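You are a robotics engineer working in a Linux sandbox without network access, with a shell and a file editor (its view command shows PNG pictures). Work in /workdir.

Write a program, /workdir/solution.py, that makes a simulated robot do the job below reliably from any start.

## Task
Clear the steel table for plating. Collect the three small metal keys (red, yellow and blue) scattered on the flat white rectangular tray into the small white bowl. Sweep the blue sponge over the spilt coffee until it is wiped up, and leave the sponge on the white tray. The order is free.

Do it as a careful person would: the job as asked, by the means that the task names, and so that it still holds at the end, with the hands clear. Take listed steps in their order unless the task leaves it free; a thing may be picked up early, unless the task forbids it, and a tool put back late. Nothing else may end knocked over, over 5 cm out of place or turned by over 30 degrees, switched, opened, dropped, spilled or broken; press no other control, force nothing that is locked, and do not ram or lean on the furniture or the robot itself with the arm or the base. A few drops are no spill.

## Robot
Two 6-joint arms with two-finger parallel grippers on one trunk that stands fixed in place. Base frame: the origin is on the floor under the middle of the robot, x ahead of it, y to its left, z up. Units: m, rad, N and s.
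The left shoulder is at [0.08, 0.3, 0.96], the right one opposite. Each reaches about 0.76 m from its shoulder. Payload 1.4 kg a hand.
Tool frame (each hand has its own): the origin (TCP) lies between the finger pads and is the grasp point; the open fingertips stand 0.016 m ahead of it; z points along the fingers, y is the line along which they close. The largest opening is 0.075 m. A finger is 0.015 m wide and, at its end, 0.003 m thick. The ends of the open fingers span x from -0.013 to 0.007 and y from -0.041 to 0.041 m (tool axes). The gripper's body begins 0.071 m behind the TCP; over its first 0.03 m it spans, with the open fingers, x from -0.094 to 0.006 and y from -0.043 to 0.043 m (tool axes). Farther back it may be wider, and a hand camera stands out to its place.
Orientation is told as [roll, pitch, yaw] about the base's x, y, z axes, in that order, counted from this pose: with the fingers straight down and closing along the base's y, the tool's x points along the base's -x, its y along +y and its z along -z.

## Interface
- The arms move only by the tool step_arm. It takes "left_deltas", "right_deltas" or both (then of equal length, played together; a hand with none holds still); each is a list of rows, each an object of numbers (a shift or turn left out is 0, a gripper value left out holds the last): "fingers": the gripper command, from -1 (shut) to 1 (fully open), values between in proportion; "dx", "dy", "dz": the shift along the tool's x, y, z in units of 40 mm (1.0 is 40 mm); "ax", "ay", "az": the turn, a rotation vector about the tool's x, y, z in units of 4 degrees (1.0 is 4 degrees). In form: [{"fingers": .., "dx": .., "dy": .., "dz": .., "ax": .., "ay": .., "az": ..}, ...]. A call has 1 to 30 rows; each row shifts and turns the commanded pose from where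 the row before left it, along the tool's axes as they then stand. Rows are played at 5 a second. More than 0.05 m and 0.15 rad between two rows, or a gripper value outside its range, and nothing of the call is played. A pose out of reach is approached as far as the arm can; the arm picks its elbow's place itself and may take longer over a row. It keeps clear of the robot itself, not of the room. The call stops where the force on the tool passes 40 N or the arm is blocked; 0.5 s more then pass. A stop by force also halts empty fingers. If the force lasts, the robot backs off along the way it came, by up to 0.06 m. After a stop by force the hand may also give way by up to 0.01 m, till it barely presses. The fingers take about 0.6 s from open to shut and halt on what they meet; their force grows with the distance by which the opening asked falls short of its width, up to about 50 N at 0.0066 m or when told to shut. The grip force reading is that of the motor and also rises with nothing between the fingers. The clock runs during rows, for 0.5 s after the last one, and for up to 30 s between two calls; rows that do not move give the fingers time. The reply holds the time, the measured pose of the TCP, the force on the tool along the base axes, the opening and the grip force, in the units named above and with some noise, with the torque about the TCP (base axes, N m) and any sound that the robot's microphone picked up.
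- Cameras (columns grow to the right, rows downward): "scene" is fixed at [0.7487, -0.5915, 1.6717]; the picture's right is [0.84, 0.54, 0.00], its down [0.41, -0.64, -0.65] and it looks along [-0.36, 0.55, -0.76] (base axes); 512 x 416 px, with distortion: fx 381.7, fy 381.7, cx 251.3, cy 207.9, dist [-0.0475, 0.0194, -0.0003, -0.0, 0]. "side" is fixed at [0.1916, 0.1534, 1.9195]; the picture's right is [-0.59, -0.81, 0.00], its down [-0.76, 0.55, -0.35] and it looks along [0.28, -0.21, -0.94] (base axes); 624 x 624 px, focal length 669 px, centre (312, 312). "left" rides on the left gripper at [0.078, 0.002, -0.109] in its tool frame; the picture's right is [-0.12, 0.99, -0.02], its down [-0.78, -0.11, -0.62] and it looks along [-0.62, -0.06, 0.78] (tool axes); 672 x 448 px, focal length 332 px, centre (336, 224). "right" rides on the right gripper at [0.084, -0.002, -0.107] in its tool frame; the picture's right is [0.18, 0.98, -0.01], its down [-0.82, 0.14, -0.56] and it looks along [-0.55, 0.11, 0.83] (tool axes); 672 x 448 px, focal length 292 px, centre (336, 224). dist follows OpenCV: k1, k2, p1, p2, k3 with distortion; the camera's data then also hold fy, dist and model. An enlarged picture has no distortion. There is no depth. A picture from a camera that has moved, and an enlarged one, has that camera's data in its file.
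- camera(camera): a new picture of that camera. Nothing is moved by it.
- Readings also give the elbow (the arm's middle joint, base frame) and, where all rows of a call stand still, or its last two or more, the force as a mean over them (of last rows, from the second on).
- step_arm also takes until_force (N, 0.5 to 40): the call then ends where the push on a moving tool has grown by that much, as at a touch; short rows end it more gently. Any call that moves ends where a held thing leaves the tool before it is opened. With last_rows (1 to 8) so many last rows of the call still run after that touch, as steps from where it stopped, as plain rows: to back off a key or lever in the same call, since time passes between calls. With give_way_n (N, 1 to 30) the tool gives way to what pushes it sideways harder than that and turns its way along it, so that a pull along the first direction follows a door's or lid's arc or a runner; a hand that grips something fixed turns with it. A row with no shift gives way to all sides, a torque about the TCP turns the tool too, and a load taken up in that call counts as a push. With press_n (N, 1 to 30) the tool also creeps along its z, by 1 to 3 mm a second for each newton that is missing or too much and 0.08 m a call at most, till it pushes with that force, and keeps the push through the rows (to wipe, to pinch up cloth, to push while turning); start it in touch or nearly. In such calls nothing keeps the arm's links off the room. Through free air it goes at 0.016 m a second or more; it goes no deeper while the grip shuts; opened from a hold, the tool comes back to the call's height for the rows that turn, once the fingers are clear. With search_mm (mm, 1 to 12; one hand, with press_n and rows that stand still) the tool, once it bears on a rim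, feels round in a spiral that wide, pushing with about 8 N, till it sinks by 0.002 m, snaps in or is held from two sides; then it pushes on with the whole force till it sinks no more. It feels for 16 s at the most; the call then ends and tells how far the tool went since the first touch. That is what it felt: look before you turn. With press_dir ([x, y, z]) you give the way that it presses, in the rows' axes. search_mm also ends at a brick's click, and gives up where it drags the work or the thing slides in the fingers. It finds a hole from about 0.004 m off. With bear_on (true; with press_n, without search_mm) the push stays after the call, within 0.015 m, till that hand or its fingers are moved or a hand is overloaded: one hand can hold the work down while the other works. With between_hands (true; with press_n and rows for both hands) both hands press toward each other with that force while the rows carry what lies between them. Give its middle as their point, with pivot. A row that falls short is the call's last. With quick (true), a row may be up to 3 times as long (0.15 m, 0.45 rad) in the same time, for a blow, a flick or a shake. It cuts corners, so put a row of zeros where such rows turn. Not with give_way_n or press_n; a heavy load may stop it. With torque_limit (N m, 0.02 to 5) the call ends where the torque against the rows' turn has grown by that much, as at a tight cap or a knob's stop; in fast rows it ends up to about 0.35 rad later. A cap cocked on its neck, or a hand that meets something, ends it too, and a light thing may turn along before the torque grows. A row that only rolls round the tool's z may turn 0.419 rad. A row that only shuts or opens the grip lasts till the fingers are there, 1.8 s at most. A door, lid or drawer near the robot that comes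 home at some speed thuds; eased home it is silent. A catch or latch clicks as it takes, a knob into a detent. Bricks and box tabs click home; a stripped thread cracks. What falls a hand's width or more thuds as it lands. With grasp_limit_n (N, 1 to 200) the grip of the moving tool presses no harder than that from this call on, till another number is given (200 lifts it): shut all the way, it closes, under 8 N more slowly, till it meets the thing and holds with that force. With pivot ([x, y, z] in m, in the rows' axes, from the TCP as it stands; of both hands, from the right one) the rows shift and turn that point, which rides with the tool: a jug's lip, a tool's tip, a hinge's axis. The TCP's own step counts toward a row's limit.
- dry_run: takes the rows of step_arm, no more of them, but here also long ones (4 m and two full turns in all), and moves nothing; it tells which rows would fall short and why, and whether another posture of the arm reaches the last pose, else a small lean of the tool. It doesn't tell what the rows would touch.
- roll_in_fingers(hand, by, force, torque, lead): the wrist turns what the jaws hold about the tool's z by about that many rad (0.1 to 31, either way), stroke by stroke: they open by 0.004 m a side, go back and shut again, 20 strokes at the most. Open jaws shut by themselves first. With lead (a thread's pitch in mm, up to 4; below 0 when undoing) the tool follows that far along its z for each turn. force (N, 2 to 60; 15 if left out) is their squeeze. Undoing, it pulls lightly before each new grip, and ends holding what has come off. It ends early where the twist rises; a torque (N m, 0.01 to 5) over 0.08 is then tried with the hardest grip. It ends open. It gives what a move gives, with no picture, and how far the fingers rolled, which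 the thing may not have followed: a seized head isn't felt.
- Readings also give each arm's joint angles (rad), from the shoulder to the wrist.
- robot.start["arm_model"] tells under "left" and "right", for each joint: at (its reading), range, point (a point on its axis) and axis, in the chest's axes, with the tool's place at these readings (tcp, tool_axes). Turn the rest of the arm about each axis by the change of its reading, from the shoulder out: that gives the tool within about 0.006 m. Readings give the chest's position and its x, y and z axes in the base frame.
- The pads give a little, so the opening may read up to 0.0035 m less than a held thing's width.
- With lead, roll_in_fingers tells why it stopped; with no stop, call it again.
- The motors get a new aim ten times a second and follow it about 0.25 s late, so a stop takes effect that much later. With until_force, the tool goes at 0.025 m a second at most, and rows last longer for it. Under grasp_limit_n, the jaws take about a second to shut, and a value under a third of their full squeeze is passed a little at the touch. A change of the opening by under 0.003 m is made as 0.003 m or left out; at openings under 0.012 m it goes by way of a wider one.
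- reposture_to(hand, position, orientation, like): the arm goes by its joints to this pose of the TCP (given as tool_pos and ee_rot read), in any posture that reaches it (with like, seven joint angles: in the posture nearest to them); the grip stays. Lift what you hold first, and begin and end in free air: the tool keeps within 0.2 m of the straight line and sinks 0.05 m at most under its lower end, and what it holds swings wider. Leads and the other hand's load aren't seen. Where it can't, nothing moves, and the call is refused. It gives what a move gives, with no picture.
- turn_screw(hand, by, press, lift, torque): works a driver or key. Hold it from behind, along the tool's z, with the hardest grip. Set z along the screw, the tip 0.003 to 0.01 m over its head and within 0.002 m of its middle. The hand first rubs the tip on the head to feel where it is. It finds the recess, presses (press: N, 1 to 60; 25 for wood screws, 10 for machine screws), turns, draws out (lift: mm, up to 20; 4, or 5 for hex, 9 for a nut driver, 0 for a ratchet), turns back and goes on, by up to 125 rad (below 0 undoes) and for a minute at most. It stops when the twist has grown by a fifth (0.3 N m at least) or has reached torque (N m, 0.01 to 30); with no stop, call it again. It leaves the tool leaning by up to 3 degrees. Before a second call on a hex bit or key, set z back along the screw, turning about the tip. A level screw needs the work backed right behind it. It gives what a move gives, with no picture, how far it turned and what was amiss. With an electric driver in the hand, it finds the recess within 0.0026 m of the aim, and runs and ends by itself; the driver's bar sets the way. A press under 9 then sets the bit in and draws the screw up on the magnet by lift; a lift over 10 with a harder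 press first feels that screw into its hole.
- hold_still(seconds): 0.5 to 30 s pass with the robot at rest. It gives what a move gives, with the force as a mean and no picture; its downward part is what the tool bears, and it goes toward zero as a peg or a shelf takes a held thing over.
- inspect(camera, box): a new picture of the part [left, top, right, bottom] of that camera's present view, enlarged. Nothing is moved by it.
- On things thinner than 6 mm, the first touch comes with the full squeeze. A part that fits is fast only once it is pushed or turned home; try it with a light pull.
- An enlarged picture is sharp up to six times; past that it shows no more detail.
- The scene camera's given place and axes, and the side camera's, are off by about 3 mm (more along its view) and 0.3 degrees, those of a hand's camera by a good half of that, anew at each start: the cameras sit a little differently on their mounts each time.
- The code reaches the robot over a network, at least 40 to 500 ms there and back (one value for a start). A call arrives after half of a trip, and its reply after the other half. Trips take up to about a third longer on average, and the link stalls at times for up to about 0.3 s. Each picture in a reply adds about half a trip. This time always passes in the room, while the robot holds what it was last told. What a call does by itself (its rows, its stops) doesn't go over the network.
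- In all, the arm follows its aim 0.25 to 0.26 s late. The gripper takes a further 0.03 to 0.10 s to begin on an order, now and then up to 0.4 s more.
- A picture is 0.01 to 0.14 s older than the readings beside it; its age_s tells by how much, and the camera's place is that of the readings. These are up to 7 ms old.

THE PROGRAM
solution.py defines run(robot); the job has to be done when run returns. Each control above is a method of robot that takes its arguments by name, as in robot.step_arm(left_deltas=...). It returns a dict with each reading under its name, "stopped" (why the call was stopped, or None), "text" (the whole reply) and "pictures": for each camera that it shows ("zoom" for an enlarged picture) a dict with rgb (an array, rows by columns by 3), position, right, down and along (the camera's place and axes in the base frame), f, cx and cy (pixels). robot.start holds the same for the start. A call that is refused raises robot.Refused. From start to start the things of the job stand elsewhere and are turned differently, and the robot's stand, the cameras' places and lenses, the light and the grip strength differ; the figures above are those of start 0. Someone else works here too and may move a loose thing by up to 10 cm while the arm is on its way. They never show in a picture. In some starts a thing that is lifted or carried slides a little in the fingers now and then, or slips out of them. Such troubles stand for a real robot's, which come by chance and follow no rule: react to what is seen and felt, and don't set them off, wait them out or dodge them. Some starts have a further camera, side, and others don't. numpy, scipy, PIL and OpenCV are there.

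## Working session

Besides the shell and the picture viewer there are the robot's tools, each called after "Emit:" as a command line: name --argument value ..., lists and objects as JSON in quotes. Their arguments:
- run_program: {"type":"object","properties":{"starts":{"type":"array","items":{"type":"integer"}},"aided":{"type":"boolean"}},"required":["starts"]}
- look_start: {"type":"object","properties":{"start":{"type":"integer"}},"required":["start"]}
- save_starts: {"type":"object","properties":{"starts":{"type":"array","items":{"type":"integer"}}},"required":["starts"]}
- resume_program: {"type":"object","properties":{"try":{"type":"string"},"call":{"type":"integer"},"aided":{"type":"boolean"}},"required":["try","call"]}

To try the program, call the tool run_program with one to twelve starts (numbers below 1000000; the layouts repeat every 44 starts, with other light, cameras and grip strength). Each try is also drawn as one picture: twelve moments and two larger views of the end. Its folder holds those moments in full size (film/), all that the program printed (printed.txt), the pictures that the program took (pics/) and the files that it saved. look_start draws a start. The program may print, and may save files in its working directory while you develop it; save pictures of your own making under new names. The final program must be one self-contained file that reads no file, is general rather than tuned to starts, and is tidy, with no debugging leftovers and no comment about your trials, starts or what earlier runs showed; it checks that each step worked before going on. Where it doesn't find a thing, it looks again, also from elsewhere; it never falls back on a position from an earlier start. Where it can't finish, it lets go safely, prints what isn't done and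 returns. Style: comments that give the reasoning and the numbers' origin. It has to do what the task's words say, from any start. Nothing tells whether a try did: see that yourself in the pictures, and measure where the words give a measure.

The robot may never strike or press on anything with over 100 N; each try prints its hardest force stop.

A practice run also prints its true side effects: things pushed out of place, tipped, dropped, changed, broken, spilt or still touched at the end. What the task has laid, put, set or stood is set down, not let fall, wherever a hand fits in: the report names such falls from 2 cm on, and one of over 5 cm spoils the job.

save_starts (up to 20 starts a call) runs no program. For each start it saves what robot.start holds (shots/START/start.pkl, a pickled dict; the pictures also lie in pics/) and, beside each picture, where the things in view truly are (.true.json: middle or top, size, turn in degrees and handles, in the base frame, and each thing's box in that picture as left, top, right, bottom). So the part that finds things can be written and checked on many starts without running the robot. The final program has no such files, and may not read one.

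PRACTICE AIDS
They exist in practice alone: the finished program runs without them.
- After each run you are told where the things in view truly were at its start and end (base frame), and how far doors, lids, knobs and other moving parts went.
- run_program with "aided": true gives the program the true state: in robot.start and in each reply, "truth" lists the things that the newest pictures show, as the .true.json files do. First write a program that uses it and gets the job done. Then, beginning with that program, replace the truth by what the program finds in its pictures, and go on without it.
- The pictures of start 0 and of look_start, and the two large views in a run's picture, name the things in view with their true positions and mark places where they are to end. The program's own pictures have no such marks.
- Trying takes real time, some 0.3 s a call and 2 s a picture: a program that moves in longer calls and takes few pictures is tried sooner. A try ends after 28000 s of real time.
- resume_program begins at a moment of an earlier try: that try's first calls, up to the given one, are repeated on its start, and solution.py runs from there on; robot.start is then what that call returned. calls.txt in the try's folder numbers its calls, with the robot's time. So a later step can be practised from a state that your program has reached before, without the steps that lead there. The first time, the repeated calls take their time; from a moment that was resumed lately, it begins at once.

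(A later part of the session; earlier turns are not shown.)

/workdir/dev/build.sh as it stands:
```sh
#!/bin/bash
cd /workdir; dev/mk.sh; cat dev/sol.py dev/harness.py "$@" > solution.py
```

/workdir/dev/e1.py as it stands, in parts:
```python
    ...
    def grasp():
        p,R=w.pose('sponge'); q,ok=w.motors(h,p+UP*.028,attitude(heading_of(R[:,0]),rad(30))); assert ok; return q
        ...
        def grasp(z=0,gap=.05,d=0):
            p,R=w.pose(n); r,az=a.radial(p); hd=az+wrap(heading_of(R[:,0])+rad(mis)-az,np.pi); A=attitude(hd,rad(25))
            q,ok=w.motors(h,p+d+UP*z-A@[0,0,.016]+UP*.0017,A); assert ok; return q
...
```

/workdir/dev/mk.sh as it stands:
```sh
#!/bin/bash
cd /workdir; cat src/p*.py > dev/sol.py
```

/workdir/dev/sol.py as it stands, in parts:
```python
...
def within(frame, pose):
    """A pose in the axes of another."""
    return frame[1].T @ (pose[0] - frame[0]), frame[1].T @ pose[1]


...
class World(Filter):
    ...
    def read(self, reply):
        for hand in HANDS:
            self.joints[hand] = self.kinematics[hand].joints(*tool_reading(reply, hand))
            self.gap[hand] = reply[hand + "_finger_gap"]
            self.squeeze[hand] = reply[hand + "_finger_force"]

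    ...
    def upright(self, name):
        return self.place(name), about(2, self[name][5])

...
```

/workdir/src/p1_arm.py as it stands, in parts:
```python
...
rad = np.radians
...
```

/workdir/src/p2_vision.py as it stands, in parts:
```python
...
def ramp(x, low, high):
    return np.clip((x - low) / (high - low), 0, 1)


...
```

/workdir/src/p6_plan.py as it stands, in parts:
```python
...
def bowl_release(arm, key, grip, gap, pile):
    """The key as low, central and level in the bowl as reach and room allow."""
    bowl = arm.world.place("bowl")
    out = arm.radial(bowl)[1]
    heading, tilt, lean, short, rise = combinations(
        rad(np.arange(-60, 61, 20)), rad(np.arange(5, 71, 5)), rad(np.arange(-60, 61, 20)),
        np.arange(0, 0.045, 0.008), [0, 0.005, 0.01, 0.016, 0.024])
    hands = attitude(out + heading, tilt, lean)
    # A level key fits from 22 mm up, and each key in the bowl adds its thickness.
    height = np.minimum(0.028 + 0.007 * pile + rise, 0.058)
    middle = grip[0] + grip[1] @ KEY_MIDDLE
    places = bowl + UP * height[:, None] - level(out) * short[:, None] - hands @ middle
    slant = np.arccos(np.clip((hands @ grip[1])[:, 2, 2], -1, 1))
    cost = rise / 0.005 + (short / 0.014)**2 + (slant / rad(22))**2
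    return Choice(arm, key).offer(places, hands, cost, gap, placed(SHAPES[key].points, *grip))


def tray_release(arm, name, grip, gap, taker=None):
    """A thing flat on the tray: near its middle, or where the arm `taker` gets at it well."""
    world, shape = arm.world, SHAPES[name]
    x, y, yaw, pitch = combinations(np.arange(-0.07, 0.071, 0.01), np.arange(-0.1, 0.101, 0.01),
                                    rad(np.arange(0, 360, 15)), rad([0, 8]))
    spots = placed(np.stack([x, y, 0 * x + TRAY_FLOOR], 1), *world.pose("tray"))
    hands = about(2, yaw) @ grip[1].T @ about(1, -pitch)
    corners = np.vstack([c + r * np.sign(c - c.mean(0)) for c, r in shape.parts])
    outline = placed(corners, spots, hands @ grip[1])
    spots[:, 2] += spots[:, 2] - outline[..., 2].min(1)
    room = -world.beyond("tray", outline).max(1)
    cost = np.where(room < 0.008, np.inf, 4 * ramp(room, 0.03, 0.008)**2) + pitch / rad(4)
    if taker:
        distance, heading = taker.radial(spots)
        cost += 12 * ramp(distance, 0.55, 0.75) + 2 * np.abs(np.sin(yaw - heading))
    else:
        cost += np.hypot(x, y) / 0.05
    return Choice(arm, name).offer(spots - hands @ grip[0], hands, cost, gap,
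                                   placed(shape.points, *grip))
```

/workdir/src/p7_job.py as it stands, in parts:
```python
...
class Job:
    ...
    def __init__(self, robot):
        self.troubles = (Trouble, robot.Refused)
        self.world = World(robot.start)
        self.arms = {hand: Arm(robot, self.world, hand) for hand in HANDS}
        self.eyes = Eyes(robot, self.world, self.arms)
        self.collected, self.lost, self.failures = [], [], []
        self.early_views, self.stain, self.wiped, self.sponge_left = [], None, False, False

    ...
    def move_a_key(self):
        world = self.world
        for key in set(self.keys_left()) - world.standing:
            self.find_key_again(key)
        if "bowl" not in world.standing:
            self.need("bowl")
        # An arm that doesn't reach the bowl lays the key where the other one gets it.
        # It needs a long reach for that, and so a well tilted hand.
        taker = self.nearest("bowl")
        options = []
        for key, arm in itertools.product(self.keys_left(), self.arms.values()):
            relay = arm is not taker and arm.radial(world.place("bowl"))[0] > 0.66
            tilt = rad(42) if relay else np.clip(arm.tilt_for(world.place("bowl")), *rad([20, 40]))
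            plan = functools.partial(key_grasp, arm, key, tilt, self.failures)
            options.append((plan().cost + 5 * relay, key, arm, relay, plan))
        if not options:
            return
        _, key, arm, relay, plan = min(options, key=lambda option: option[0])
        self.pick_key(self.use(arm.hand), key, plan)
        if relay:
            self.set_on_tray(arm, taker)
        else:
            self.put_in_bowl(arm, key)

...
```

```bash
        self.check_load(arm)
        self.failures.pop()

    def put_in_bowl(self, arm, key):
        world, eyes = self.world, self.eyes
        plan = functools.partial(bowl_release, arm, *world.load[arm.hand], self.release_gap(arm),
                                 len(self.collected))
        goal = self.carry_over(arm, "bowl", plan, CROSSING)
        arm.go(arm.above(goal), rest=0)
        arm.lower(goal, 1.5 * SLOW)
        arm.settle(0.006, 0.004, tries=1)
        self.let_go(arm)
        pictures = itertools.chain([eyes.take(arm.hand)], eyes.enlarged(world.place("bowl"), 0.1))
        if any(eyes.in_bowl(key, picture) for picture in pictures):
            self.collected.append(key)

    # -- coffee

    def find_coffee(self, arm):
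        """The largest brown patch near the sponge that the hand's camera confirms."""
        world = self.world

        def candidates(picture, centre, radius):
            if picture.camera not in HANDS:
                picture.p, picture.R = world.camera_pose(picture.camera)
            found = [stain for stain in stains(picture, np.r_[centre[:2], world.table], radius)
                     if all(world.beyond(name, stain.mean(0)) > 0
                            for name in world.standing & {"tray", "bowl"})]
            return sorted(found, key=len, reverse=True)

        arm.travel(arm.view_of(world.place("sponge")))
        self.eyes.check("sponge")
        near = self.eyes.take(arm.hand)
        world.see(near, "sponge")
        for picture in itertools.chain(self.early_views, [near], self.eyes.overviews()):
            for stain in candidates(picture, world.place("sponge"), 0.35)[:2]:
                self.use(arm.hand).travel(arm.view_of(stain.mean(0)))
                for again in candidates(self.eyes.take(arm.hand), stain.mean(0), 0.09):
                    if length(again.mean(0) - stain.mean(0)) < 0.035:
                        return np.vstack([stain, again])
                if length(stain.mean(0) - world.place("sponge")) < 0.08:
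                    return stain  # the sponge has been laid on it
        raise Trouble("the coffee isn't to be seen")

    def pick_sponge(self, arm):
        world = self.world
        # The sponge stays flat, so the hand needs from the start the tilt for its farthest place.
        places = [(world.place("tray"), -0.03)] + ([] if self.wiped else [(self.stain.mean(0), 0.03)])
        tilt = max(arm.tilt_for(p + farther * level(arm.radial(p)[1]) + 0.03 * UP)
                   for p, farther in places)
        plan = functools.partial(sponge_grasp, arm, np.clip(tilt + rad(3), *rad([25, 48])))
        goal = self.approach(arm, "sponge", plan, 0.038)[1]
        arm.lower(goal, SLOW)
        arm.settle(0.004, 0.003, tries=1)
        self.grip(arm, "sponge", SPONGE_GAP)

    def scrub(self, arm, patch):
        """Sweep the sponge over a patch in widening ovals, pressing with a few newtons."""
        world, grip = self.world, self.world.load[arm.hand][1]
        centre = np.r_[(patch.min(0) + patch.max(0))[:2] / 2, world.table]
        axes = about(2, arm.radial(centre)[1])
        hand = about(2, -heading_of(grip[1].T[:, 2])) @ axes @ grip[1].T
        # Each point of the sweep is moved to the nearest one in reach and clear of the tray.
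        x, y = combinations(*[np.arange(-0.06, 0.061, 0.004)] * 2)
        spots = placed(np.stack([x, y, 0 * x], 1), centre, axes)
        outline = placed(SHAPES["sponge"].points[::6], spots, hand @ grip[1])
        pressed = spots - UP * (FRICTION + 0.004) - hand @ grip[0]
        q, free = world.motors(arm.hand, pressed, hand, 0.03)
        free &= Choice(arm, "sponge").clearance(outline) > 0.01
        if not free.any():
            raise Trouble("the coffee is out of reach")
        angle = np.arange(0, 7.01, 1 / 14) * 2 * np.pi
        size = np.minimum(angle / (3 * np.pi), 1)
        path = [q[free][np.hypot(x[free] - u, y[free] - v).argmin()]
                for u, v in zip(0.03 * size * np.cos(angle), 0.04 * size * np.sin(angle))]
        arm.travel(arm.raised(path[0], 0.025), 0.03)
        self.check_load(arm)
        arm.go(path[0], pace=SLOW, rest=0)
        arm.go(*path, pace=0.025)
        arm.lift(pace=2 * SLOW)
        self.check_load(arm)

    def coffee_left(self, arm):
        """What the cameras still show of the coffee, with the hand swung aside toward the tray."""
        centre = self.stain.mean(0)
        aside = arm.above(arm.view_of(centre))
        aside[0] += 0.25 * np.sign(arm.radial(self.world.place("tray"))[1] - aside[0])
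        for stance in (aside, arm.home):
            arm.travel(stance)
            pictures = [self.eyes.take(arm.hand), *self.eyes.enlarged(centre, 0.1)]
            left = [points for points, shown in (traces(picture, self.stain) for picture in pictures)
                    if shown > 0.9]
            if left:
                return max(left, key=len)
        raise Trouble("the wiped place isn't to be seen")

    def wipe(self):
        self.need("sponge")
        arm = self.use(self.nearest("sponge").hand)
        if self.stain is None:
            self.stain = self.find_coffee(arm)
        self.pick_sponge(arm)
        patch = self.stain
        for _ in range(4):
            if not self.wiped:
                self.scrub(arm, patch)
                patch = self.coffee_left(arm)
                self.wiped = len(patch) * STAIN_CELL**2 < 0.4e-4
        self.set_on_tray(arm)
        arm.go_home()
        self.need("sponge")
        outline = placed(SHAPES["sponge"].points, *self.world.pose("sponge"))
        self.sponge_left = self.world.beyond("tray", outline).max() < 0

    def do(self):
        if self.persist(self.survey, lambda: "tray" in self.world.standing, 2):
            self.persist(self.move_a_key, lambda: not self.keys_left(), 16)
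            self.persist(self.wipe, lambda: self.wiped and self.sponge_left, 5)
        self.clear_hands()
        undone = [f"the {key} is not in the bowl" for key in KEYS if key not in self.collected]
        undone += ["the coffee is not wiped up"] * (not self.wiped)
        undone += ["the sponge is not on the tray"] * (not self.sponge_left)
        print("Not done: " + "; ".join(undone) + "." if undone else "Done.")


def run(robot):
    Job(robot).do()
E
python - <<'E'
s=open('/workdir/src/p1_arm.py').read().replace("import copy\n","import functools\n"); open('/workdir/src/p1_arm.py','w').write(s)
s=open('/workdir/src/p2_vision.py').read().replace("BLADE_END = 0.0625\n","BLADE_END = 0.0625\nKEY_MIDDLE = np.array([0.018, 0, HEAD[2] / 2])\n"); open('/workdir/src/p2_vision.py','w').write(s)
s=open('/workdir/src/p3_world.py').read().replace('''    def place(self, name):''','''    def upright(self, name):
        return self.place(name), about(2, self[name][5])

    def place(self, name):'''); open('/workdir/src/p3_world.py','w').write(s)
E
cat > dev/trace.py <<'E'
def _wrap(cls,name,after=None,before=None):
    f=getattr(cls,name)
    def g(self,*a,**k):
        if before: before(self,*a)
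        r=f(self,*a,**k)
        if after: after(self,r,*a)
        return r
    setattr(cls,name,g)
def instrument(R):
    def state(arm,tag):
        w=arm.world; R.say(tag,arm.hand[0],'r %.3f tilt %.0f'%(arm.radial(arm.pose()[0])[0],np.degrees(np.arccos(-arm.pose()[1][2,2]))),'lag',arm.lag()*1e3,'low %.1f gap %.1f F %.0f'%(arm.lowest()*1e3,w.gap[arm.hand]*1e3,w.squeeze[arm.hand]))
    _wrap(World,'find',lambda w,m,pic,n,r:R.say('   find',pic.camera,n,'%.2f'%m.quality if m else '--',(m.p-w.place(n))*1e3 if m else ''))
    _wrap(World,'put',None,lambda w,n,p,*a:R.say('   put',n,p*1e3,'MOVED %.0f'%(1e3*length((p-w.place(n))[:2])) if n in w.standing else ''))
    _wrap(Arm,'settle',lambda a,r,*_:state(a,'  settled'))
    _wrap(Arm,'ease',None,lambda a:state(a,'  ease'))
    _wrap(Arm,'set_gap',lambda a,r,g:state(a,'  set_gap'))
    _wrap(Eyes,'in_bowl',lambda e,r,k,p:R.say('  in_bowl',k,p.camera,r))
    _wrap(Eyes,'hunt',lambda e,r,n,*a:R.say('hunt',n,r))
    _wrap(Job,'approach',lambda j,r,a,n,*_:R.say('approach',a.hand,n,'cost %.1f'%r[0].cost,r[0].label,r[0].gap))
    _wrap(Job,'coffee_left',lambda j,r,a:R.say('coffee_left',len(r)*.04))
    _wrap(Job,'find_coffee',lambda j,r,a:R.say('coffee',r.mean(0)*1e3,len(r)*.04))
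    for n in ('set_on_tray','put_in_bowl','scrub','clear_hands','find_key_again'): _wrap(Job,n,None,lambda j,*a,n=n:R.say(n,'cpu %.0f'%_time.process_time()))
def run(robot):
    R=Rec(robot); instrument(R)
    import builtins
    def pr(*a,**k):
        builtins.print(*a,**k)
        if not k: R.say('PRINT',*a)
    globals()['print']=pr
    try: Job(R).do()
    except Exception: R.say(traceback.format_exc()); print(traceback.format_exc()[-200:])
    finally: R.save()
E
cat > dev/fake.py <<'E'
# offline dry run with ideal arm and truth instead of pictures: checks the planners on all saved layouts
from t1 import *
import sol, traceback
class Fake:
    class Refused(Exception): pass
    def __init__(s,st):
        s.start=st; s.P={h:tool_reading(st,h) for h in HANDS}; s.g={h:.075 for h in HANDS}; s.rows=0; s.calls=0
    def step_arm(s,**kw):
        (k,rows),=kw.items(); h=k[:-7]; assert 1<=len(rows)<=30; s.rows+=len(rows); s.calls+=1
        for r in rows:
            d=np.array([r['dx'],r['dy'],r['dz']])*.04; a=rad(4)*np.array([r['ax'],r['ay'],r['az']]); assert length(d)<.05 and length(a)<.15,(d,a)
            s.P[h]=carried(s.P[h],(d,turn(a))); s.g[h]=(r['fingers']+1)/2*.075
        o={'stopped':None}
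        for h in HANDS:
            p,R=s.P[h]; w=s.job.world; ld=w.load.get(h)
            pts=np.vstack(w.hand_parts(h,.03)[:2]+([placed(SHAPES[ld[0]].points,*ld[1])] if ld else []))
            if p[0]>.33 or p[1]>.4: p=p+UP*max(0,w.floor(p)[2]-placed(pts,p,R)[:,2].min())
            o[h+'_tool_pos']=p; o[h+'_ee_rot']=Rotation.from_matrix(R@about(1,np.pi)).as_euler('xyz')
            wd=0 if not ld else .04 if ld[0]=='sponge' else s.width
            o[h+'_finger_gap']=max(s.g[h],wd); o[h+'_finger_force']=10*(s.g[h]<=wd+1e-4)
        return o
for s in (list(map(int,sys.argv[1:])) or starts()):
    st,T=load(s); F=Fake(st); J=F.job=Job(F); w=J.world; t0=time.process_time(); o=[]
    w.reset('table',true(T,'tray')[0][2],[.001])
    for n in ['tray']+list(NAMES): w.put(n,*true(T,n)); w.standing.add(n)
    def look(h,*n): w.standing.update(n); return list(n)
    J.eyes.look=look; J.eyes.check=lambda n:True; J.eyes.in_bowl=lambda *a:True; J.eyes.take=lambda c:None; J.eyes.enlarged=lambda *a:[]
    p,R=w.pose('sponge'); J.stain=placed(np.array([[.09,-.05,0],[.15,.02,0]]),p,R); J.coffee_left=lambda a:[]
    ap=J.approach
    def approach(arm,n,*a):
        c,g=ap(arm,n,*a); o.append('%s%s g%s c%.1f t%.0f'%(arm.hand[0].upper(),n[0],c.label[1] if c.label else '',c.cost,np.degrees(np.arccos(-c.pose[1][2,2]))))
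        if c.label: wd=KEY_GRIPS[c.label[1]][3]; F.width=.01 if wd<.025 else .028 if abs(KEY_GRIPS[c.label[1]][2])>.9 else wd
        return c,g
    J.approach=approach; lg=J.let_go
    def let_go(arm):
        n,g=w.load[arm.hand]; p,R=carried(arm.pose(),g); d=p+R@KEY_MIDDLE-w.place('bowl')
        o.append('>B %.0f,%.0f,s%.0f|'%(length(d[:2])*1e3,d[2]*1e3,np.degrees(np.arccos(min(1,R[2,2])))) if length(d)<.1 else '>T %.0f|'%(-1e3*w.beyond('tray',placed(SHAPES[n].points,p,R)).max())); lg(arm)
    J.let_go=let_go; sol.print=lambda *a:o.append(' '.join(a)) if a[0]!='Done.' else 0
    for a in J.arms.values(): a.go_home()
    J.do(); print(s,*o,'%.0fs+%.0f'%(F.rows*.2+F.calls*.8,time.process_time()-t0))
E
cd dev; ./mk.sh; timeout 550 python fake.py 2>&1 | cut -c1-300
```

```text
0 Ry g0 c0.7 t18 >B 0,28,s2| Rb g0 c0.8 t18 >B 0,35,s3| Rr g13 c3.1 t18 >B 0,42,s2| Ls g c0.4 t33 >T 35| 145s+3
1 Rb g5 c1.6 t40 >B 8,52,s10| Ry g1 c2.1 t30 >B 8,51,s20| Rr g13 c3.6 t43 >B 0,58,s12| Ls g c1.4 t45 >T 18| 149s+3
2 Rb g0 c0.8 t23 >B 0,33,s8| Ry g5 c2.0 t38 >B 0,35,s3| Rr g10 c2.5 t10 >B 0,42,s0| Ls g c0.4 t35 >T 33| 144s+2
3 Rb g9 c3.2 t35 >B 0,38,s10| Rr g1 c3.3 t45 >B 0,35,s10| Ly g6 c1.9 t43 >T 24| Ry g9 c2.5 t30 >B 0,42,s5| Ls g c0.4 t35 >T 35| 175s+2
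4 Ry g0 c0.7 t15 >B 0,28,s0| Rb g5 c1.4 t20 >B 0,35,s5| Rr g5 c1.4 t28 >B 0,42,s2| Ls g c0.4 t35 >T 33| 145s+1
5 Ry g0 c0.8 t18 >B 0,28,s3| Rr g0 c0.6 t18 >B 0,35,s3| Rb g0 c0.6 t18 >B 0,42,s3| Ls g c0.4 t33 >T 34| 144s+1
6 Lb g0 c0.7 t35 >T 43| Lb g0 c0.8 t38 >T 43| Lb g0 c0.8 t38 >T 43| Lb g0 c0.8 t38 >T 43| Lb g0 c0.8 t38 >T 43| Lb g0 c0.8 t38 >T 43| Lb g0 c0.8 t38 >T 43| Lb g0 c0.8 t38 >T 43| Lb g0 c0.8 t38 >T 43| Lb g0 c0.8 t38 >T 43| Lb g0 c0.8 t38 >T 43| Lb g0 c0.8 t38 >T 43| Lb g0 c0.8 t38 >T 43| Lb g0 c0.8 t
7 Rr g6 c2.1 t38 >B 0,33,s2| Rb g10 c3.9 t43 >B 0,40,s12| Ry g10 c9.6 t45 >B 0,42,s15| Ls g c0.4 t35 >T 34| 142s+2
8 Rr g9 c4.5 t43 >B 0,38,s17| Lb g0 c0.6 t35 >T 22| Rb g4 c3.3 t45 >B 8,35,s15| Ly g10 c2.7 t43 >T 30| Ry g5 c2.6 t43 >B 0,42,s7| Ls g c0.4 t35 >T 27| 208s+2
9 Ry g0 c0.7 t20 >B 0,28,s0| Rb g3 c1.2 t30 >B 0,35,s10| Rr g4 c1.4 t38 >B 0,42,s2| Ls g c1.0 t45 >T 33| 151s+1
10 Rb g9 c2.4 t30 >B 0,38,s5| Rr g3 c2.6 t35 >B 0,35,s10| Ry g9 c3.6 t43 >B 0,42,s12| Ls g c0.4 t35 >T 25| 138s+2
11 Ry g3 c1.5 t40 >B 0,38,s5| Rb g9 c6.1 t48 >B 0,45,s8| Rr g17 c6.4 t40 >B 0,47,s5| Ls g c0.6 t40 >T 24| 139s+2
12 Ry g0 c0.7 t18 >B 0,28,s3| Rr g3 c1.0 t25 >B 0,35,s5| Rb g5 c1.6 t35 >B 0,42,s0| Ls g c0.6 t40 >T 33| 144s+1
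13 Rr g0 c0.9 t30 >B 0,33,s5| Ry g6 c2.4 t40 >B 0,35,s5| Rb g11 c2.6 t18 >B 0,42,s3| Ls g c0.6 t38 >T 33| 147s+2
14 Rb g0 c0.5 t18 >B 0,28,s3| Rr g0 c0.7 t30 >B 0,35,s10| Ry g0 c0.8 t18 >B 0,42,s2| Ls g c0.4 t33 >T 33| 142s+1
15 Ry g0 c0.6 t18 >B 0,28,s3| Rr g0 c1.0 t15 >B 0,35,s0| Rb g9 c2.4 t28 >B 0,42,s7| Ls g c0.6 t43 >T 33| 144s+1
16 Ry g10 c2.7 t38 >B 0,52,s8| Rb g12 c4.3 t43 >B 0,51,s3| Rr g15 c5.9 t45 >B 8,42,s5| Ls g c1.0 t43 >T 24| 137s+3
17 Rr g0 c0.6 t18 >B 0,28,s3| Rb g0 c0.7 t18 >B 0,35,s2| Ry g3 c1.0 t18 >B 0,42,s2| Ls g c0.7 t43 >T 33| 146s+1
18 Rb g4 c0.9 t18 >B 0,28,s2| Rr g0 c1.0 t15 >B 0,35,s0| Ry g13 c3.1 t18 >B 0,42,s2| Ls g c0.4 t30 >T 35| 148s+3
19 Ry g0 c0.7 t30 >B 0,44,s5| Rr g0 c0.9 t30 >B 0,40,s5| Rb g6 c1.6 t38 >B 0,42,s7| Ls g c1.2 t43 >T 28| 155s+2
21 Ry g12 c3.1 t35 >B 0,52,s5| Rr g7 c3.7 t43 >B 8,35,s8| Lb g0 c1.0 t35 >T 22| Rb g9 c2.9 t33 >B 0,52,s8| Ls g c0.4 t25 >T 33| 177s+3
22 Rb g4 c1.2 t40 >B 0,33,s0| Ry g6 c1.5 t33 >B 0,35,s8| Rr g5 c3.0 t40 >B 0,42,s5| Ls g c0.4 t30 >T 35| 146s+1
23 Rb g0 c0.9 t23 >B 0,33,s2| Ry g9 c2.4 t35 >B 0,40,s0| Rr g6 c3.8 t38 >B 0,42,s3| Ls g c0.4 t35 >T 33| 145s+2
24 Ry g0 c0.6 t18 >B 0,28,s2| Rb g1 c0.9 t23 >B 0,35,s3| Rr g1 c1.2 t35 >B 0,42,s5| Ls g c0.4 t35 >T 34| 144s+1
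25 Ly g0 c0.7 t23 >B 0,38,s13| Lb g0 c0.7 t23 >B 0,35,s2| Lr g0 c0.9 t23 >B 0,42,s7| Ls g c0.4 t25 >T 33| 140s+1
26 Rb g1 c1.5 t45 >B 8,52,s20| Ry g5 c2.8 t45 >B 8,51,s20| Lr g2 c1.4 t43 >T 22| Rr g6 c1.5 t40 >B 8,58,s15| Ls g c1.1 t45 >T 27| 179s+3
27 Rr g13 c4.7 t45 >B 0,44,s0| Lb g0 c0.7 t38 >T 30| Lb g0 c0.8 t38 >T 30| Lb g0 c0.8 t38 >T 30| Lb g0 c0.8 t38 >T 30| Lb g0 c0.8 t38 >T 30| Lb g0 c0.8 t38 >T 30| Lb g0 c0.8 t38 >T 30| Lb g0 c0.8 t38 >T 30| Lb g0 c0.8 t38 >T 30| Lb g0 c0.8 t38 >T 30| Lb g0 c0.8 t38 >T 30| Lb g0 c0.8 t38 >T 30| Lb g0
28 Rr g2 c1.4 t25 >B 0,38,s15| Rb g6 c1.4 t30 >B 0,35,s10| Ry g9 c2.4 t33 >B 0,47,s2| Ls g c0.8 t43 >T 33| 149s+1
29 Ry g0 c0.6 t20 >B 0,33,s5| Rr g0 c0.6 t18 >B 0,35,s2| Rb g6 c2.1 t38 >B 0,42,s3| Ls g c0.4 t35 >T 37| 144s+1
30 Rb g0 c0.6 t13 >B 0,28,s3| Ry g0 c0.8 t18 >B 0,35,s2| Rr g4 c1.1 t33 >B 0,42,s3| Ls g c1.1 t45 >T 33| 150s+1
31 Ry g0 c0.8 t20 >B 0,33,s5| Rr g3 c1.3 t30 >B 0,35,s10| Rb g9 c2.6 t33 >B 0,42,s7| Ls g c1.0 t45 >T 33| 148s+1
```

```bash
cd /workdir && python - <<'E'
s=open('src/p6_plan.py').read()
s=s.replace("cost += 12 * ramp(distance, 0.55, 0.75) + 2 * np.abs(np.sin(yaw - heading))","cost += 22 * ramp(distance, 0.55, 0.75)**2 + 2 * np.abs(np.sin(yaw - heading))")
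s=s.replace("np.arange(0, 0.045, 0.008), [0, 0.005, 0.01, 0.016, 0.024])","np.arange(-0.016, 0.045, 0.008), [0, 0.005, 0.01, 0.016, 0.024])")
s=s.replace("cost = rise / 0.005 + (short / 0.014)**2 + (slant / rad(22))**2","cost = rise / 0.003 + (short / 0.014)**2 + (slant / rad(22))**2")
open('src/p6_plan.py','w').write(s)
s=open('src/p7_job.py').read()
s=s.replace('''            options.append((plan().cost + 5 * relay, key, arm, relay, plan))
''','''            grasp = plan()
            cost = grasp.cost
            if relay and grasp.pose:
                grip = within(grasp.pose, world.upright(key))
                cost += (tray_release(arm, key, grip, grasp.gap, taker).cost
                         + 2 + 4 * self.relayed.count(key))
            options.append((cost, key, arm, relay, plan))
''').replace('''        if relay:
            self.set_on_tray''','''        if relay:
            self.relayed.append(key)
            self.set_on_tray''').replace("self.collected, self.lost, self.failures = [], [], []","self.collected, self.lost, self.relayed, self.failures = [], [], [], []")
open('src/p7_job.py','w').write(s)
E
cd dev; ./mk.sh; timeout 550 python fake.py 1 3 6 7 8 11 16 21 26 27 2>&1 | cut -c1-300; cd ..; dev/build.sh dev/trace.py
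```

```text
1 Rb g5 c1.6 t40 >B 8,52,s10| Ry g1 c2.1 t30 >B 8,40,s25| Rr g13 c3.6 t43 >B 0,58,s12| Ls g c1.4 t45 >T 18| 150s+6
3 Rb g9 c3.2 t35 >B 0,33,s15| Rr g1 c3.3 t45 >B 0,35,s10| Ly g6 c1.9 t43 >T 34| Ry g9 c2.5 t33 >B 0,42,s8| Ls g c0.4 t35 >T 35| 176s+3
6 Rr g17 c6.9 t45 >B 0,52,s0| Ly g10 c2.4 t40 >T 24| Ry g12 c5.0 t43 >B 0,51,s3| Lb g0 c0.7 t35 >T 23| Lb g0 c0.6 t35 >T 23| Lb g0 c0.6 t35 >T 23| Lb g0 c0.6 t35 >T 23| Lb g0 c0.6 t35 >T 23| Lb g0 c0.6 t35 >T 23| Lb g0 c0.6 t35 >T 23| Lb g0 c0.6 t35 >T 23| Lb g0 c0.6 t35 >T 23| Lb g0 c0.6 t35 >T 23|
7 Rr g6 c2.1 t38 >B 8,28,s12| Rb g10 c3.9 t43 >B 8,35,s17| Ry g10 c9.6 t45 >B 0,42,s15| Ls g c0.4 t35 >T 34| 142s+4
8 Rr g9 c4.5 t43 >B 0,38,s17| Ry g9 c7.9 t43 >B 0,35,s23| Lb g0 c0.6 t35 >T 25| Rb g4 c1.6 t40 >B 0,42,s10| Ls g c0.4 t35 >T 27| 174s+3
11 Ry g3 c1.5 t40 >B 0,33,s5| Rb g9 c6.1 t48 >B 0,40,s8| Rr g17 c6.4 t40 >B 8,42,s5| Ls g c0.6 t40 >T 24| 139s+3
16 Ry g10 c2.7 t38 >B 0,52,s8| Rb g12 c4.3 t43 >B 0,51,s3| Rr g15 c5.9 t45 >B 8,42,s5| Ls g c1.0 t43 >T 24| 137s+6
21 Ry g12 c3.1 t35 >B 8,44,s5| Rr g7 c3.7 t43 >B 8,35,s8| Lb g0 c1.0 t35 >T 22| Rb g9 c2.9 t33 >B 8,42,s8| Ls g c0.4 t25 >T 33| 178s+5
26 Rb g1 c1.5 t45 >B 8,52,s20| Ry g5 c2.8 t45 >B 8,51,s20| Lr g2 c1.4 t43 >T 22| Rr g6 c1.5 t40 >B 8,58,s15| Ls g c1.1 t45 >T 27| 179s+5
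27 Rr g13 c4.7 t45 >B 0,44,s0| Lb g0 c0.7 t38 >T 20| Rb g17 c5.6 t43 >B 8,40,s2| Ly g13 c6.6 t48 >T 22| Ry g9 c3.4 t43 >B 8,42,s2| Ls g c0.4 t35 >T 26| 211s+6
```

Emit:
run_program --starts '[0,6,18,26,9,21]' --aided true

```text
start 0: the program ran to its end; ended at 359 s after 145 calls; force stops 0; side effects: none; picture: runs/008_start0/film.png
truly, at the start (base frame, m): van key middle [0.404, -0.122, 0.889], turned 9.0 degrees; soup bowl middle [0.548, -0.312, 0.908], turned -86.0 degrees; gas key middle [0.458, -0.142, 0.889], turned -7.0 degrees; gate key middle [0.472, -0.058, 0.889], turned 45.0 degrees; blue sponge middle [0.483, 0.273, 0.898]; flat white tray middle [0.481, -0.073, 0.886], turned 1.0 degrees; plating table left drawer middle [0.548, -0.255, 0.742], slid to 0.0 (shut 0.0, open 0.4); dinner plate middle [0.579, -0.596, 0.889], turned -34.0 degrees; dinner plate middle [0.579, -0.596, 0.895], turned -34.0 degrees; dinner plate middle [0.579, -0.596, 0.902], turned -34.0 degrees; dinner plate middle [0.579, -0.596, 0.908], turned -34.0 degrees; dinner plate middle [0.579, -0.596, 0.915], turned -34.0 degrees; dinner plate middle [0.579, -0.596, 0.921], turned -34.0 degrees; onion middle [0.358, 0.556, 0.545], turned -134.0 degrees
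truly, at the end (base frame, m): van key middle [0.552, -0.316, 0.898], turned -112.0 degrees; soup bowl middle [0.548, -0.312, 0.908], turned -86.0 degrees; gas key middle [0.46, -0.139, 0.889], turned -7.0 degrees; gate key middle [0.478, -0.057, 0.889], turned 45.0 degrees; blue sponge middle [0.495, -0.067, 0.911]; flat white tray middle [0.485, -0.07, 0.886], turned 0.0 degrees; plating table left drawer middle [0.548, -0.255, 0.742], slid to 0.0 (shut 0.0, open 0.4); dinner plate middle [0.579, -0.596, 0.921], turned -34.0 degrees; dinner plate middle [0.579, -0.596, 0.915], turned -34.0 degrees; dinner plate middle [0.579, -0.596, 0.908], turned -34.0 degrees; dinner plate middle [0.579, -0.596, 0.902], turned -34.0 degrees; dinner plate middle [0.579, -0.596, 0.895], turned -34.0 degrees; dinner plate middle [0.579, -0.596, 0.889], turned -34.0 degrees
truly, parts that move: plating table left drawer slides from 0 (shut) to 400 (open) mm: 0 at the start, 0 to 0 on the way, 0 at the end
Trying again: the right hand has no free pose for the yellow key.
Trying again: the right arm stopped in row 4 (right hand): the held thing left the tool; the commanded pose is now the measured one.
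Trying again: the left hand has no free pose for the yellow key.
Trying again: the left hand has no free pose for the yellow key.
Trying again: the left hand has no free pose for the yellow key.
Trying again: the left hand has no free pose for the yellow key.
Trying again: the left hand has no free pose for the yellow key.
Trying again: the left hand has no free pose for the yellow key.
Trying again: the left hand has no free pose for the yellow key.
Trying again: the left hand has no free pose for the yellow key.
Trying again: the left hand has no free pose for the yellow key.
Trying again: the left hand has no free pose for the yellow key.
Trying again: the left hand has no free pose for the yellow key.
Trying again: the left hand has no free pose for the yellow key.
Trying again: the left hand has no free pose for the yellow key.
Not done: the yellow key is not in the bowl; the blue key is not in the bowl.

start 6: the program ran to its end; ended at 192 s after 112 calls; force stops 0; side effects: none; picture: runs/008_start6/film.png
truly, at the start (base frame, m): van key middle [0.585, 0.105, 0.897], turned 25.0 degrees; soup bowl middle [0.665, -0.058, 0.916], turned -77.0 degrees; gas key middle [0.639, 0.098, 0.897], turned 7.0 degrees; gate key middle [0.6, 0.199, 0.897], turned -135.0 degrees; blue sponge middle [0.435, 0.452, 0.906]; flat white tray middle [0.632, 0.166, 0.894], turned 14.0 degrees; dinner plate middle [0.501, -0.321, 0.929], turned -80.0 degrees; dinner plate middle [0.501, -0.321, 0.923], turned -80.0 degrees; dinner plate middle [0.501, -0.321, 0.916], turned -80.0 degrees; dinner plate middle [0.501, -0.321, 0.91], turned -80.0 degrees; dinner plate middle [0.501, -0.321, 0.903], turned -80.0 degrees; dinner plate middle [0.501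, -0.321, 0.897], turned -80.0 degrees; plating table right drawer middle [0.54, -0.574, 0.75], slid to 0.0 (shut 0.0, open 0.4)
truly, at the end (base frame, m): van key middle [0.577, -0.083, 0.905], turned 24.0 degrees; soup bowl middle [0.578, -0.091, 0.916], turned -78.0 degrees; gas key middle [0.576, -0.095, 0.926], turned -7.0 degrees; gate key middle [0.583, -0.094, 0.912], turned -123.0 degrees; blue sponge middle [0.622, 0.213, 0.91]; flat white tray middle [0.645, 0.169, 0.894], turned 14.0 degrees; dinner plate middle [0.501, -0.321, 0.929], turned -80.0 degrees; dinner plate middle [0.501, -0.321, 0.923], turned -80.0 degrees; dinner plate middle [0.501, -0.321, 0.916], turned -80.0 degrees; dinner plate middle [0.501, -0.321, 0.91], turned -80.0 degrees; dinner plate middle [0.501, -0.321, 0.903], turned -80.0 degrees; dinner plate middle [0.501, -0.321, 0.897], turned -80.0 degrees; plating table right drawer middle [0.54, -0.574, 0.75], slid to 0.0 (shut 0.0, open 0.4)
truly, parts that move: plating table right drawer slides from 0 (shut) to 400 (open) mm: 0 at the start, 0 to 0 on the way, 0 at the end; plating table left drawer slides from 0 (shut) to 400 (open) mm: 26.9 at the start, 26.9 to 26.9 on the way, 26.9 at the end
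Done.

start 18: the program ran to its end; ended at 218 s after 106 calls; force stops 0; side effects: none; picture: runs/008_start18/film.png
truly, at the start (base frame, m): van key middle [0.462, -0.117, 0.897], turned 18.0 degrees; soup bowl middle [0.555, -0.293, 0.917], turned 90.0 degrees; gas key middle [0.406, -0.072, 0.897], turned 8.0 degrees; gate key middle [0.447, -0.021, 0.897], turned -116.0 degrees; blue sponge middle [0.476, 0.3, 0.906]; flat white tray middle [0.479, -0.036, 0.895], turned 2.0 degrees; spoon middle [0.379, -0.225, 0.72], turned -89.0 degrees; spoon middle [0.427, -0.224, 0.72], turned -92.0 degrees; plating table left drawer middle [0.457, -0.23, 0.75], slid to 0.075 (shut 0.0, open 0.4); spoon middle [0.477, -0.222, 0.72], turned -90.0 degrees; dinner plate middle [0.486, -0.501, 0.897], turned -58.0 degrees; dinner plate middle [0.486, -0.501, 0.904], turned -58.0 degrees; dinner plate middle [0.486, -0.501, 0.91], turned -58.0 degrees; dinner plate middle [0.486, -0.501, 0.917], turned -58.0 degrees; dinner plate middle [0.486, -0.501, 0.923], turned -58.0 degrees; dinner plate middle [0.486, -0.501, 0.93], turned -58.0 degrees
truly, at the end (base frame, m): van key middle [0.561, -0.296, 0.914], turned -89.0 degrees; soup bowl middle [0.555, -0.293, 0.917], turned 90.0 degrees; gas key middle [0.557, -0.3, 0.923], turned -96.0 degrees; gate key middle [0.565, -0.292, 0.906], turned -84.0 degrees; blue sponge middle [0.484, -0.043, 0.91]; flat white tray middle [0.486, -0.031, 0.895], turned 3.0 degrees; dinner plate middle [0.486, -0.501, 0.93], turned -58.0 degrees; dinner plate middle [0.486, -0.501, 0.923], turned -58.0 degrees; dinner plate middle [0.486, -0.501, 0.917], turned -58.0 degrees; dinner plate middle [0.486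, -0.501, 0.91], turned -58.0 degrees; dinner plate middle [0.486, -0.501, 0.904], turned -58.0 degrees; dinner plate middle [0.486, -0.501, 0.897], turned -58.0 degrees; spoon middle [0.379, -0.225, 0.72], turned -89.0 degrees; plating table left drawer middle [0.457, -0.23, 0.75], slid to 0.075 (shut 0.0, open 0.4); spoon middle [0.427, -0.224, 0.72], turned -92.0 degrees
truly, parts that move: plating table left drawer slides from 0 (shut) to 400 (open) mm: 75 at the start, 75 to 75 on the way, 75 at the end
Done.

start 26: the program ran to its end; ended at 379 s after 163 calls; force stops 0; side effects: none; picture: runs/008_start26/film.png
truly, at the start (base frame, m): van key middle [0.686, 0.059, 0.888], turned -120.0 degrees; soup bowl middle [0.775, -0.274, 0.907], turned -107.0 degrees; gas key middle [0.635, -0.015, 0.888], turned 141.0 degrees; gate key middle [0.646, -0.068, 0.888], turned 130.0 degrees; blue sponge middle [0.531, 0.275, 0.897]; flat white tray middle [0.681, 0.004, 0.885], turned -13.0 degrees; spoon middle [0.41, -0.241, 0.71], turned -94.0 degrees; spoon middle [0.458, -0.244, 0.71], turned -97.0 degrees; plating table left drawer middle [0.487, -0.253, 0.741], slid to 0.0521 (shut 0.0, open 0.4); dinner plate middle [0.495, -0.517, 0.888], turned -117.0 degrees; dinner plate middle [0.495, -0.517, 0.894], turned -117.0 degrees; dinner plate middle [0.495, -0.517, 0.901], turned -117.0 degrees; dinner plate middle [0.495, -0.517, 0.907], turned -117.0 degrees; dinner plate middle [0.495, -0.517, 0.914], turned -117.0 degrees; dinner plate middle [0.495, -0.517, 0.92], turned -117.0 degrees
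truly, at the end (base frame, m): van key middle [0.715, -0.025, 0.888], turned -119.0 degrees; soup bowl middle [0.775, -0.274, 0.907], turned -107.0 degrees; gas key middle [0.77, -0.271, 0.904], turned 90.0 degrees; gate key middle [0.768, -0.274, 0.895], turned 86.0 degrees; blue sponge middle [0.687, 0.055, 0.901]; flat white tray middle [0.684, 0.004, 0.885], turned -13.0 degrees; dinner plate middle [0.495, -0.517, 0.92], turned -117.0 degrees; dinner plate middle [0.495, -0.517, 0.914], turned -117.0 degrees; dinner plate middle [0.495, -0.517, 0.907], turned -117.0 degrees; dinner plate middle [0.495, -0.517, 0.901], turned -117.0 degrees; dinner plate middle [0.495, -0.517, 0.894], turned -117.0 degrees; dinner plate middle [0.495, -0.517, 0.888], turned -117.0 degrees; spoon middle [0.41, -0.241, 0.71], turned -94.0 degrees; plating table left drawer middle [0.487, -0.253, 0.741], slid to 0.0521 (shut 0.0, open 0.4); spoon middle [0.458, -0.244, 0.71], turned -97.0 degrees
truly, parts that move: plating table left drawer slides from 0 (shut) to 400 (open) mm: 52.1 at the start, 52.1 to 52.1 on the way, 52.1 at the end
Trying again: the right hand has no free pose for the red key.
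Trying again: the left hand has no free pose for the red key.
Trying again: the left hand has no free pose for the red key.
Trying again: the left hand has no free pose for the red key.
Trying again: the left hand has no free pose for the red key.
Trying again: the left hand has no free pose for the red key.
Trying again: the left hand has no free pose for the red key.
Trying again: the left hand has no free pose for the red key.
Trying again: the left hand has no free pose for the red key.
Trying again: the left hand has no free pose for the red key.
Trying again: the left hand has no free pose for the red key.
Trying again: the left hand has no free pose for the red key.
Trying again: the left hand has no free pose for the red key.
Not done: the red key is not in the bowl.

start 9: the program ran to its end; ended at 179 s after 108 calls; force stops 0; side effects: none; picture: runs/008_start9/film.png
truly, at the start (base frame, m): van key middle [0.568, -0.025, 0.897], turned 77.0 degrees; soup bowl middle [0.528, -0.284, 0.917], turned -29.0 degrees; gas key middle [0.51, -0.095, 0.897], turned 175.0 degrees; gate key middle [0.567, -0.108, 0.897], turned -5.0 degrees; blue sponge middle [0.603, 0.313, 0.907]; flat white tray middle [0.569, -0.051, 0.895], turned -4.0 degrees; plating table left drawer middle [0.575, -0.216, 0.751], slid to 0.0455 (shut 0.0, open 0.4); spoon middle [0.596, -0.211, 0.72], turned -95.0 degrees; dinner plate middle [0.618, -0.475, 0.898], turned -149.0 degrees; dinner plate middle [0.618, -0.475, 0.904], turned -149.0 degrees; dinner plate middle [0.618, -0.475, 0.911], turned -149.0 degrees; dinner plate middle [0.618, -0.475, 0.917], turned -149.0 degrees; dinner plate middle [0.618, -0.475, 0.924], turned -149.0 degrees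; dinner plate middle [0.618, -0.475, 0.93], turned -149.0 degrees; spoon middle [0.649, -0.214, 0.72], turned -94.0 degrees
truly, at the end (base frame, m): van key middle [0.532, -0.281, 0.922], turned 92.0 degrees; soup bowl middle [0.528, -0.284, 0.917], turned -29.0 degrees; gas key middle [0.52, -0.283, 0.905], turned 89.0 degrees; gate key middle [0.53, -0.281, 0.913], turned -89.0 degrees; blue sponge middle [0.583, -0.055, 0.911]; flat white tray middle [0.58, -0.05, 0.895], turned -3.0 degrees; dinner plate middle [0.618, -0.475, 0.93], turned -149.0 degrees; dinner plate middle [0.618, -0.475, 0.924], turned -149.0 degrees; dinner plate middle [0.618, -0.475, 0.917], turned -149.0 degrees; dinner plate middle [0.618, -0.475, 0.911], turned -149.0 degrees; dinner plate middle [0.618, -0.475, 0.904], turned -149.0 degrees; dinner plate middle [0.618, -0.475, 0.898], turned -149.0 degrees; spoon middle [0.545, -0.208, 0.72], turned -96.0 degrees; plating table left drawer middle [0.575, -0.216, 0.751], slid to 0.0455 (shut 0.0, open 0.4)
truly, parts that move: plating table left drawer slides from 0 (shut) to 400 (open) mm: 45.5 at the start, 45.5 to 45.5 on the way, 45.5 at the end
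Done.

start 21: the program ran to its end; ended at 252 s after 129 calls; force stops 0; side effects: none; picture: runs/008_start21/film.png
truly, at the start (base frame, m): van key middle [0.571, 0.087, 0.898], turned 5.0 degrees; soup bowl middle [0.652, -0.113, 0.918], turned -31.0 degrees; gas key middle [0.527, 0.091, 0.898], turned 10.0 degrees; gate key middle [0.56, 0.193, 0.898], turned 10.0 degrees; blue sponge middle [0.4, 0.439, 0.908]; flat white tray middle [0.569, 0.156, 0.896], turned 10.0 degrees; dinner plate middle [0.57, -0.354, 0.899], turned -131.0 degrees; dinner plate middle [0.57, -0.354, 0.905], turned -131.0 degrees; dinner plate middle [0.57, -0.354, 0.912], turned -131.0 degrees; dinner plate middle [0.57, -0.354, 0.918], turned -131.0 degrees; dinner plate middle [0.57, -0.354, 0.925], turned -131.0 degrees; dinner plate middle [0.57, -0.354, 0.931], turned -131.0 degrees; plating table left drawer middle [0.505, -0.083, 0.752], slid to 0.0 (shut 0.0, open 0.4); plating table right drawer middle [0.554, -0.581, 0.752], slid to 0.0 (shut 0.0, open 0.4)
truly, at the end (base frame, m): van key middle [0.656, -0.114, 0.916], turned -72.0 degrees; soup bowl middle [0.653, -0.114, 0.918], turned -30.0 degrees; gas key middle [0.652, -0.106, 0.907], turned -1.0 degrees; gate key middle [0.654, -0.12, 0.929], turned -10.0 degrees; blue sponge middle [0.572, 0.163, 0.912]; flat white tray middle [0.575, 0.16, 0.896], turned 10.0 degrees; dinner plate middle [0.57, -0.354, 0.931], turned -131.0 degrees; dinner plate middle [0.57, -0.354, 0.925], turned -131.0 degrees; dinner plate middle [0.57, -0.354, 0.918], turned -131.0 degrees; dinner plate middle [0.57, -0.354, 0.912], turned -131.0 degrees; dinner plate middle [0.57, -0.354, 0.905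], turned -131.0 degrees; dinner plate middle [0.57, -0.354, 0.899], turned -131.0 degrees; plating table left drawer middle [0.505, -0.083, 0.752], slid to 0.0 (shut 0.0, open 0.4)
truly, parts that move: plating table left drawer slides from 0 (shut) to 400 (open) mm: 0 at the start, 0 to 0 on the way, 0 at the end; plating table right drawer slides from 0 (shut) to 400 (open) mm: 0 at the start, 0 to 0 on the way, 0 at the end
Done.
```

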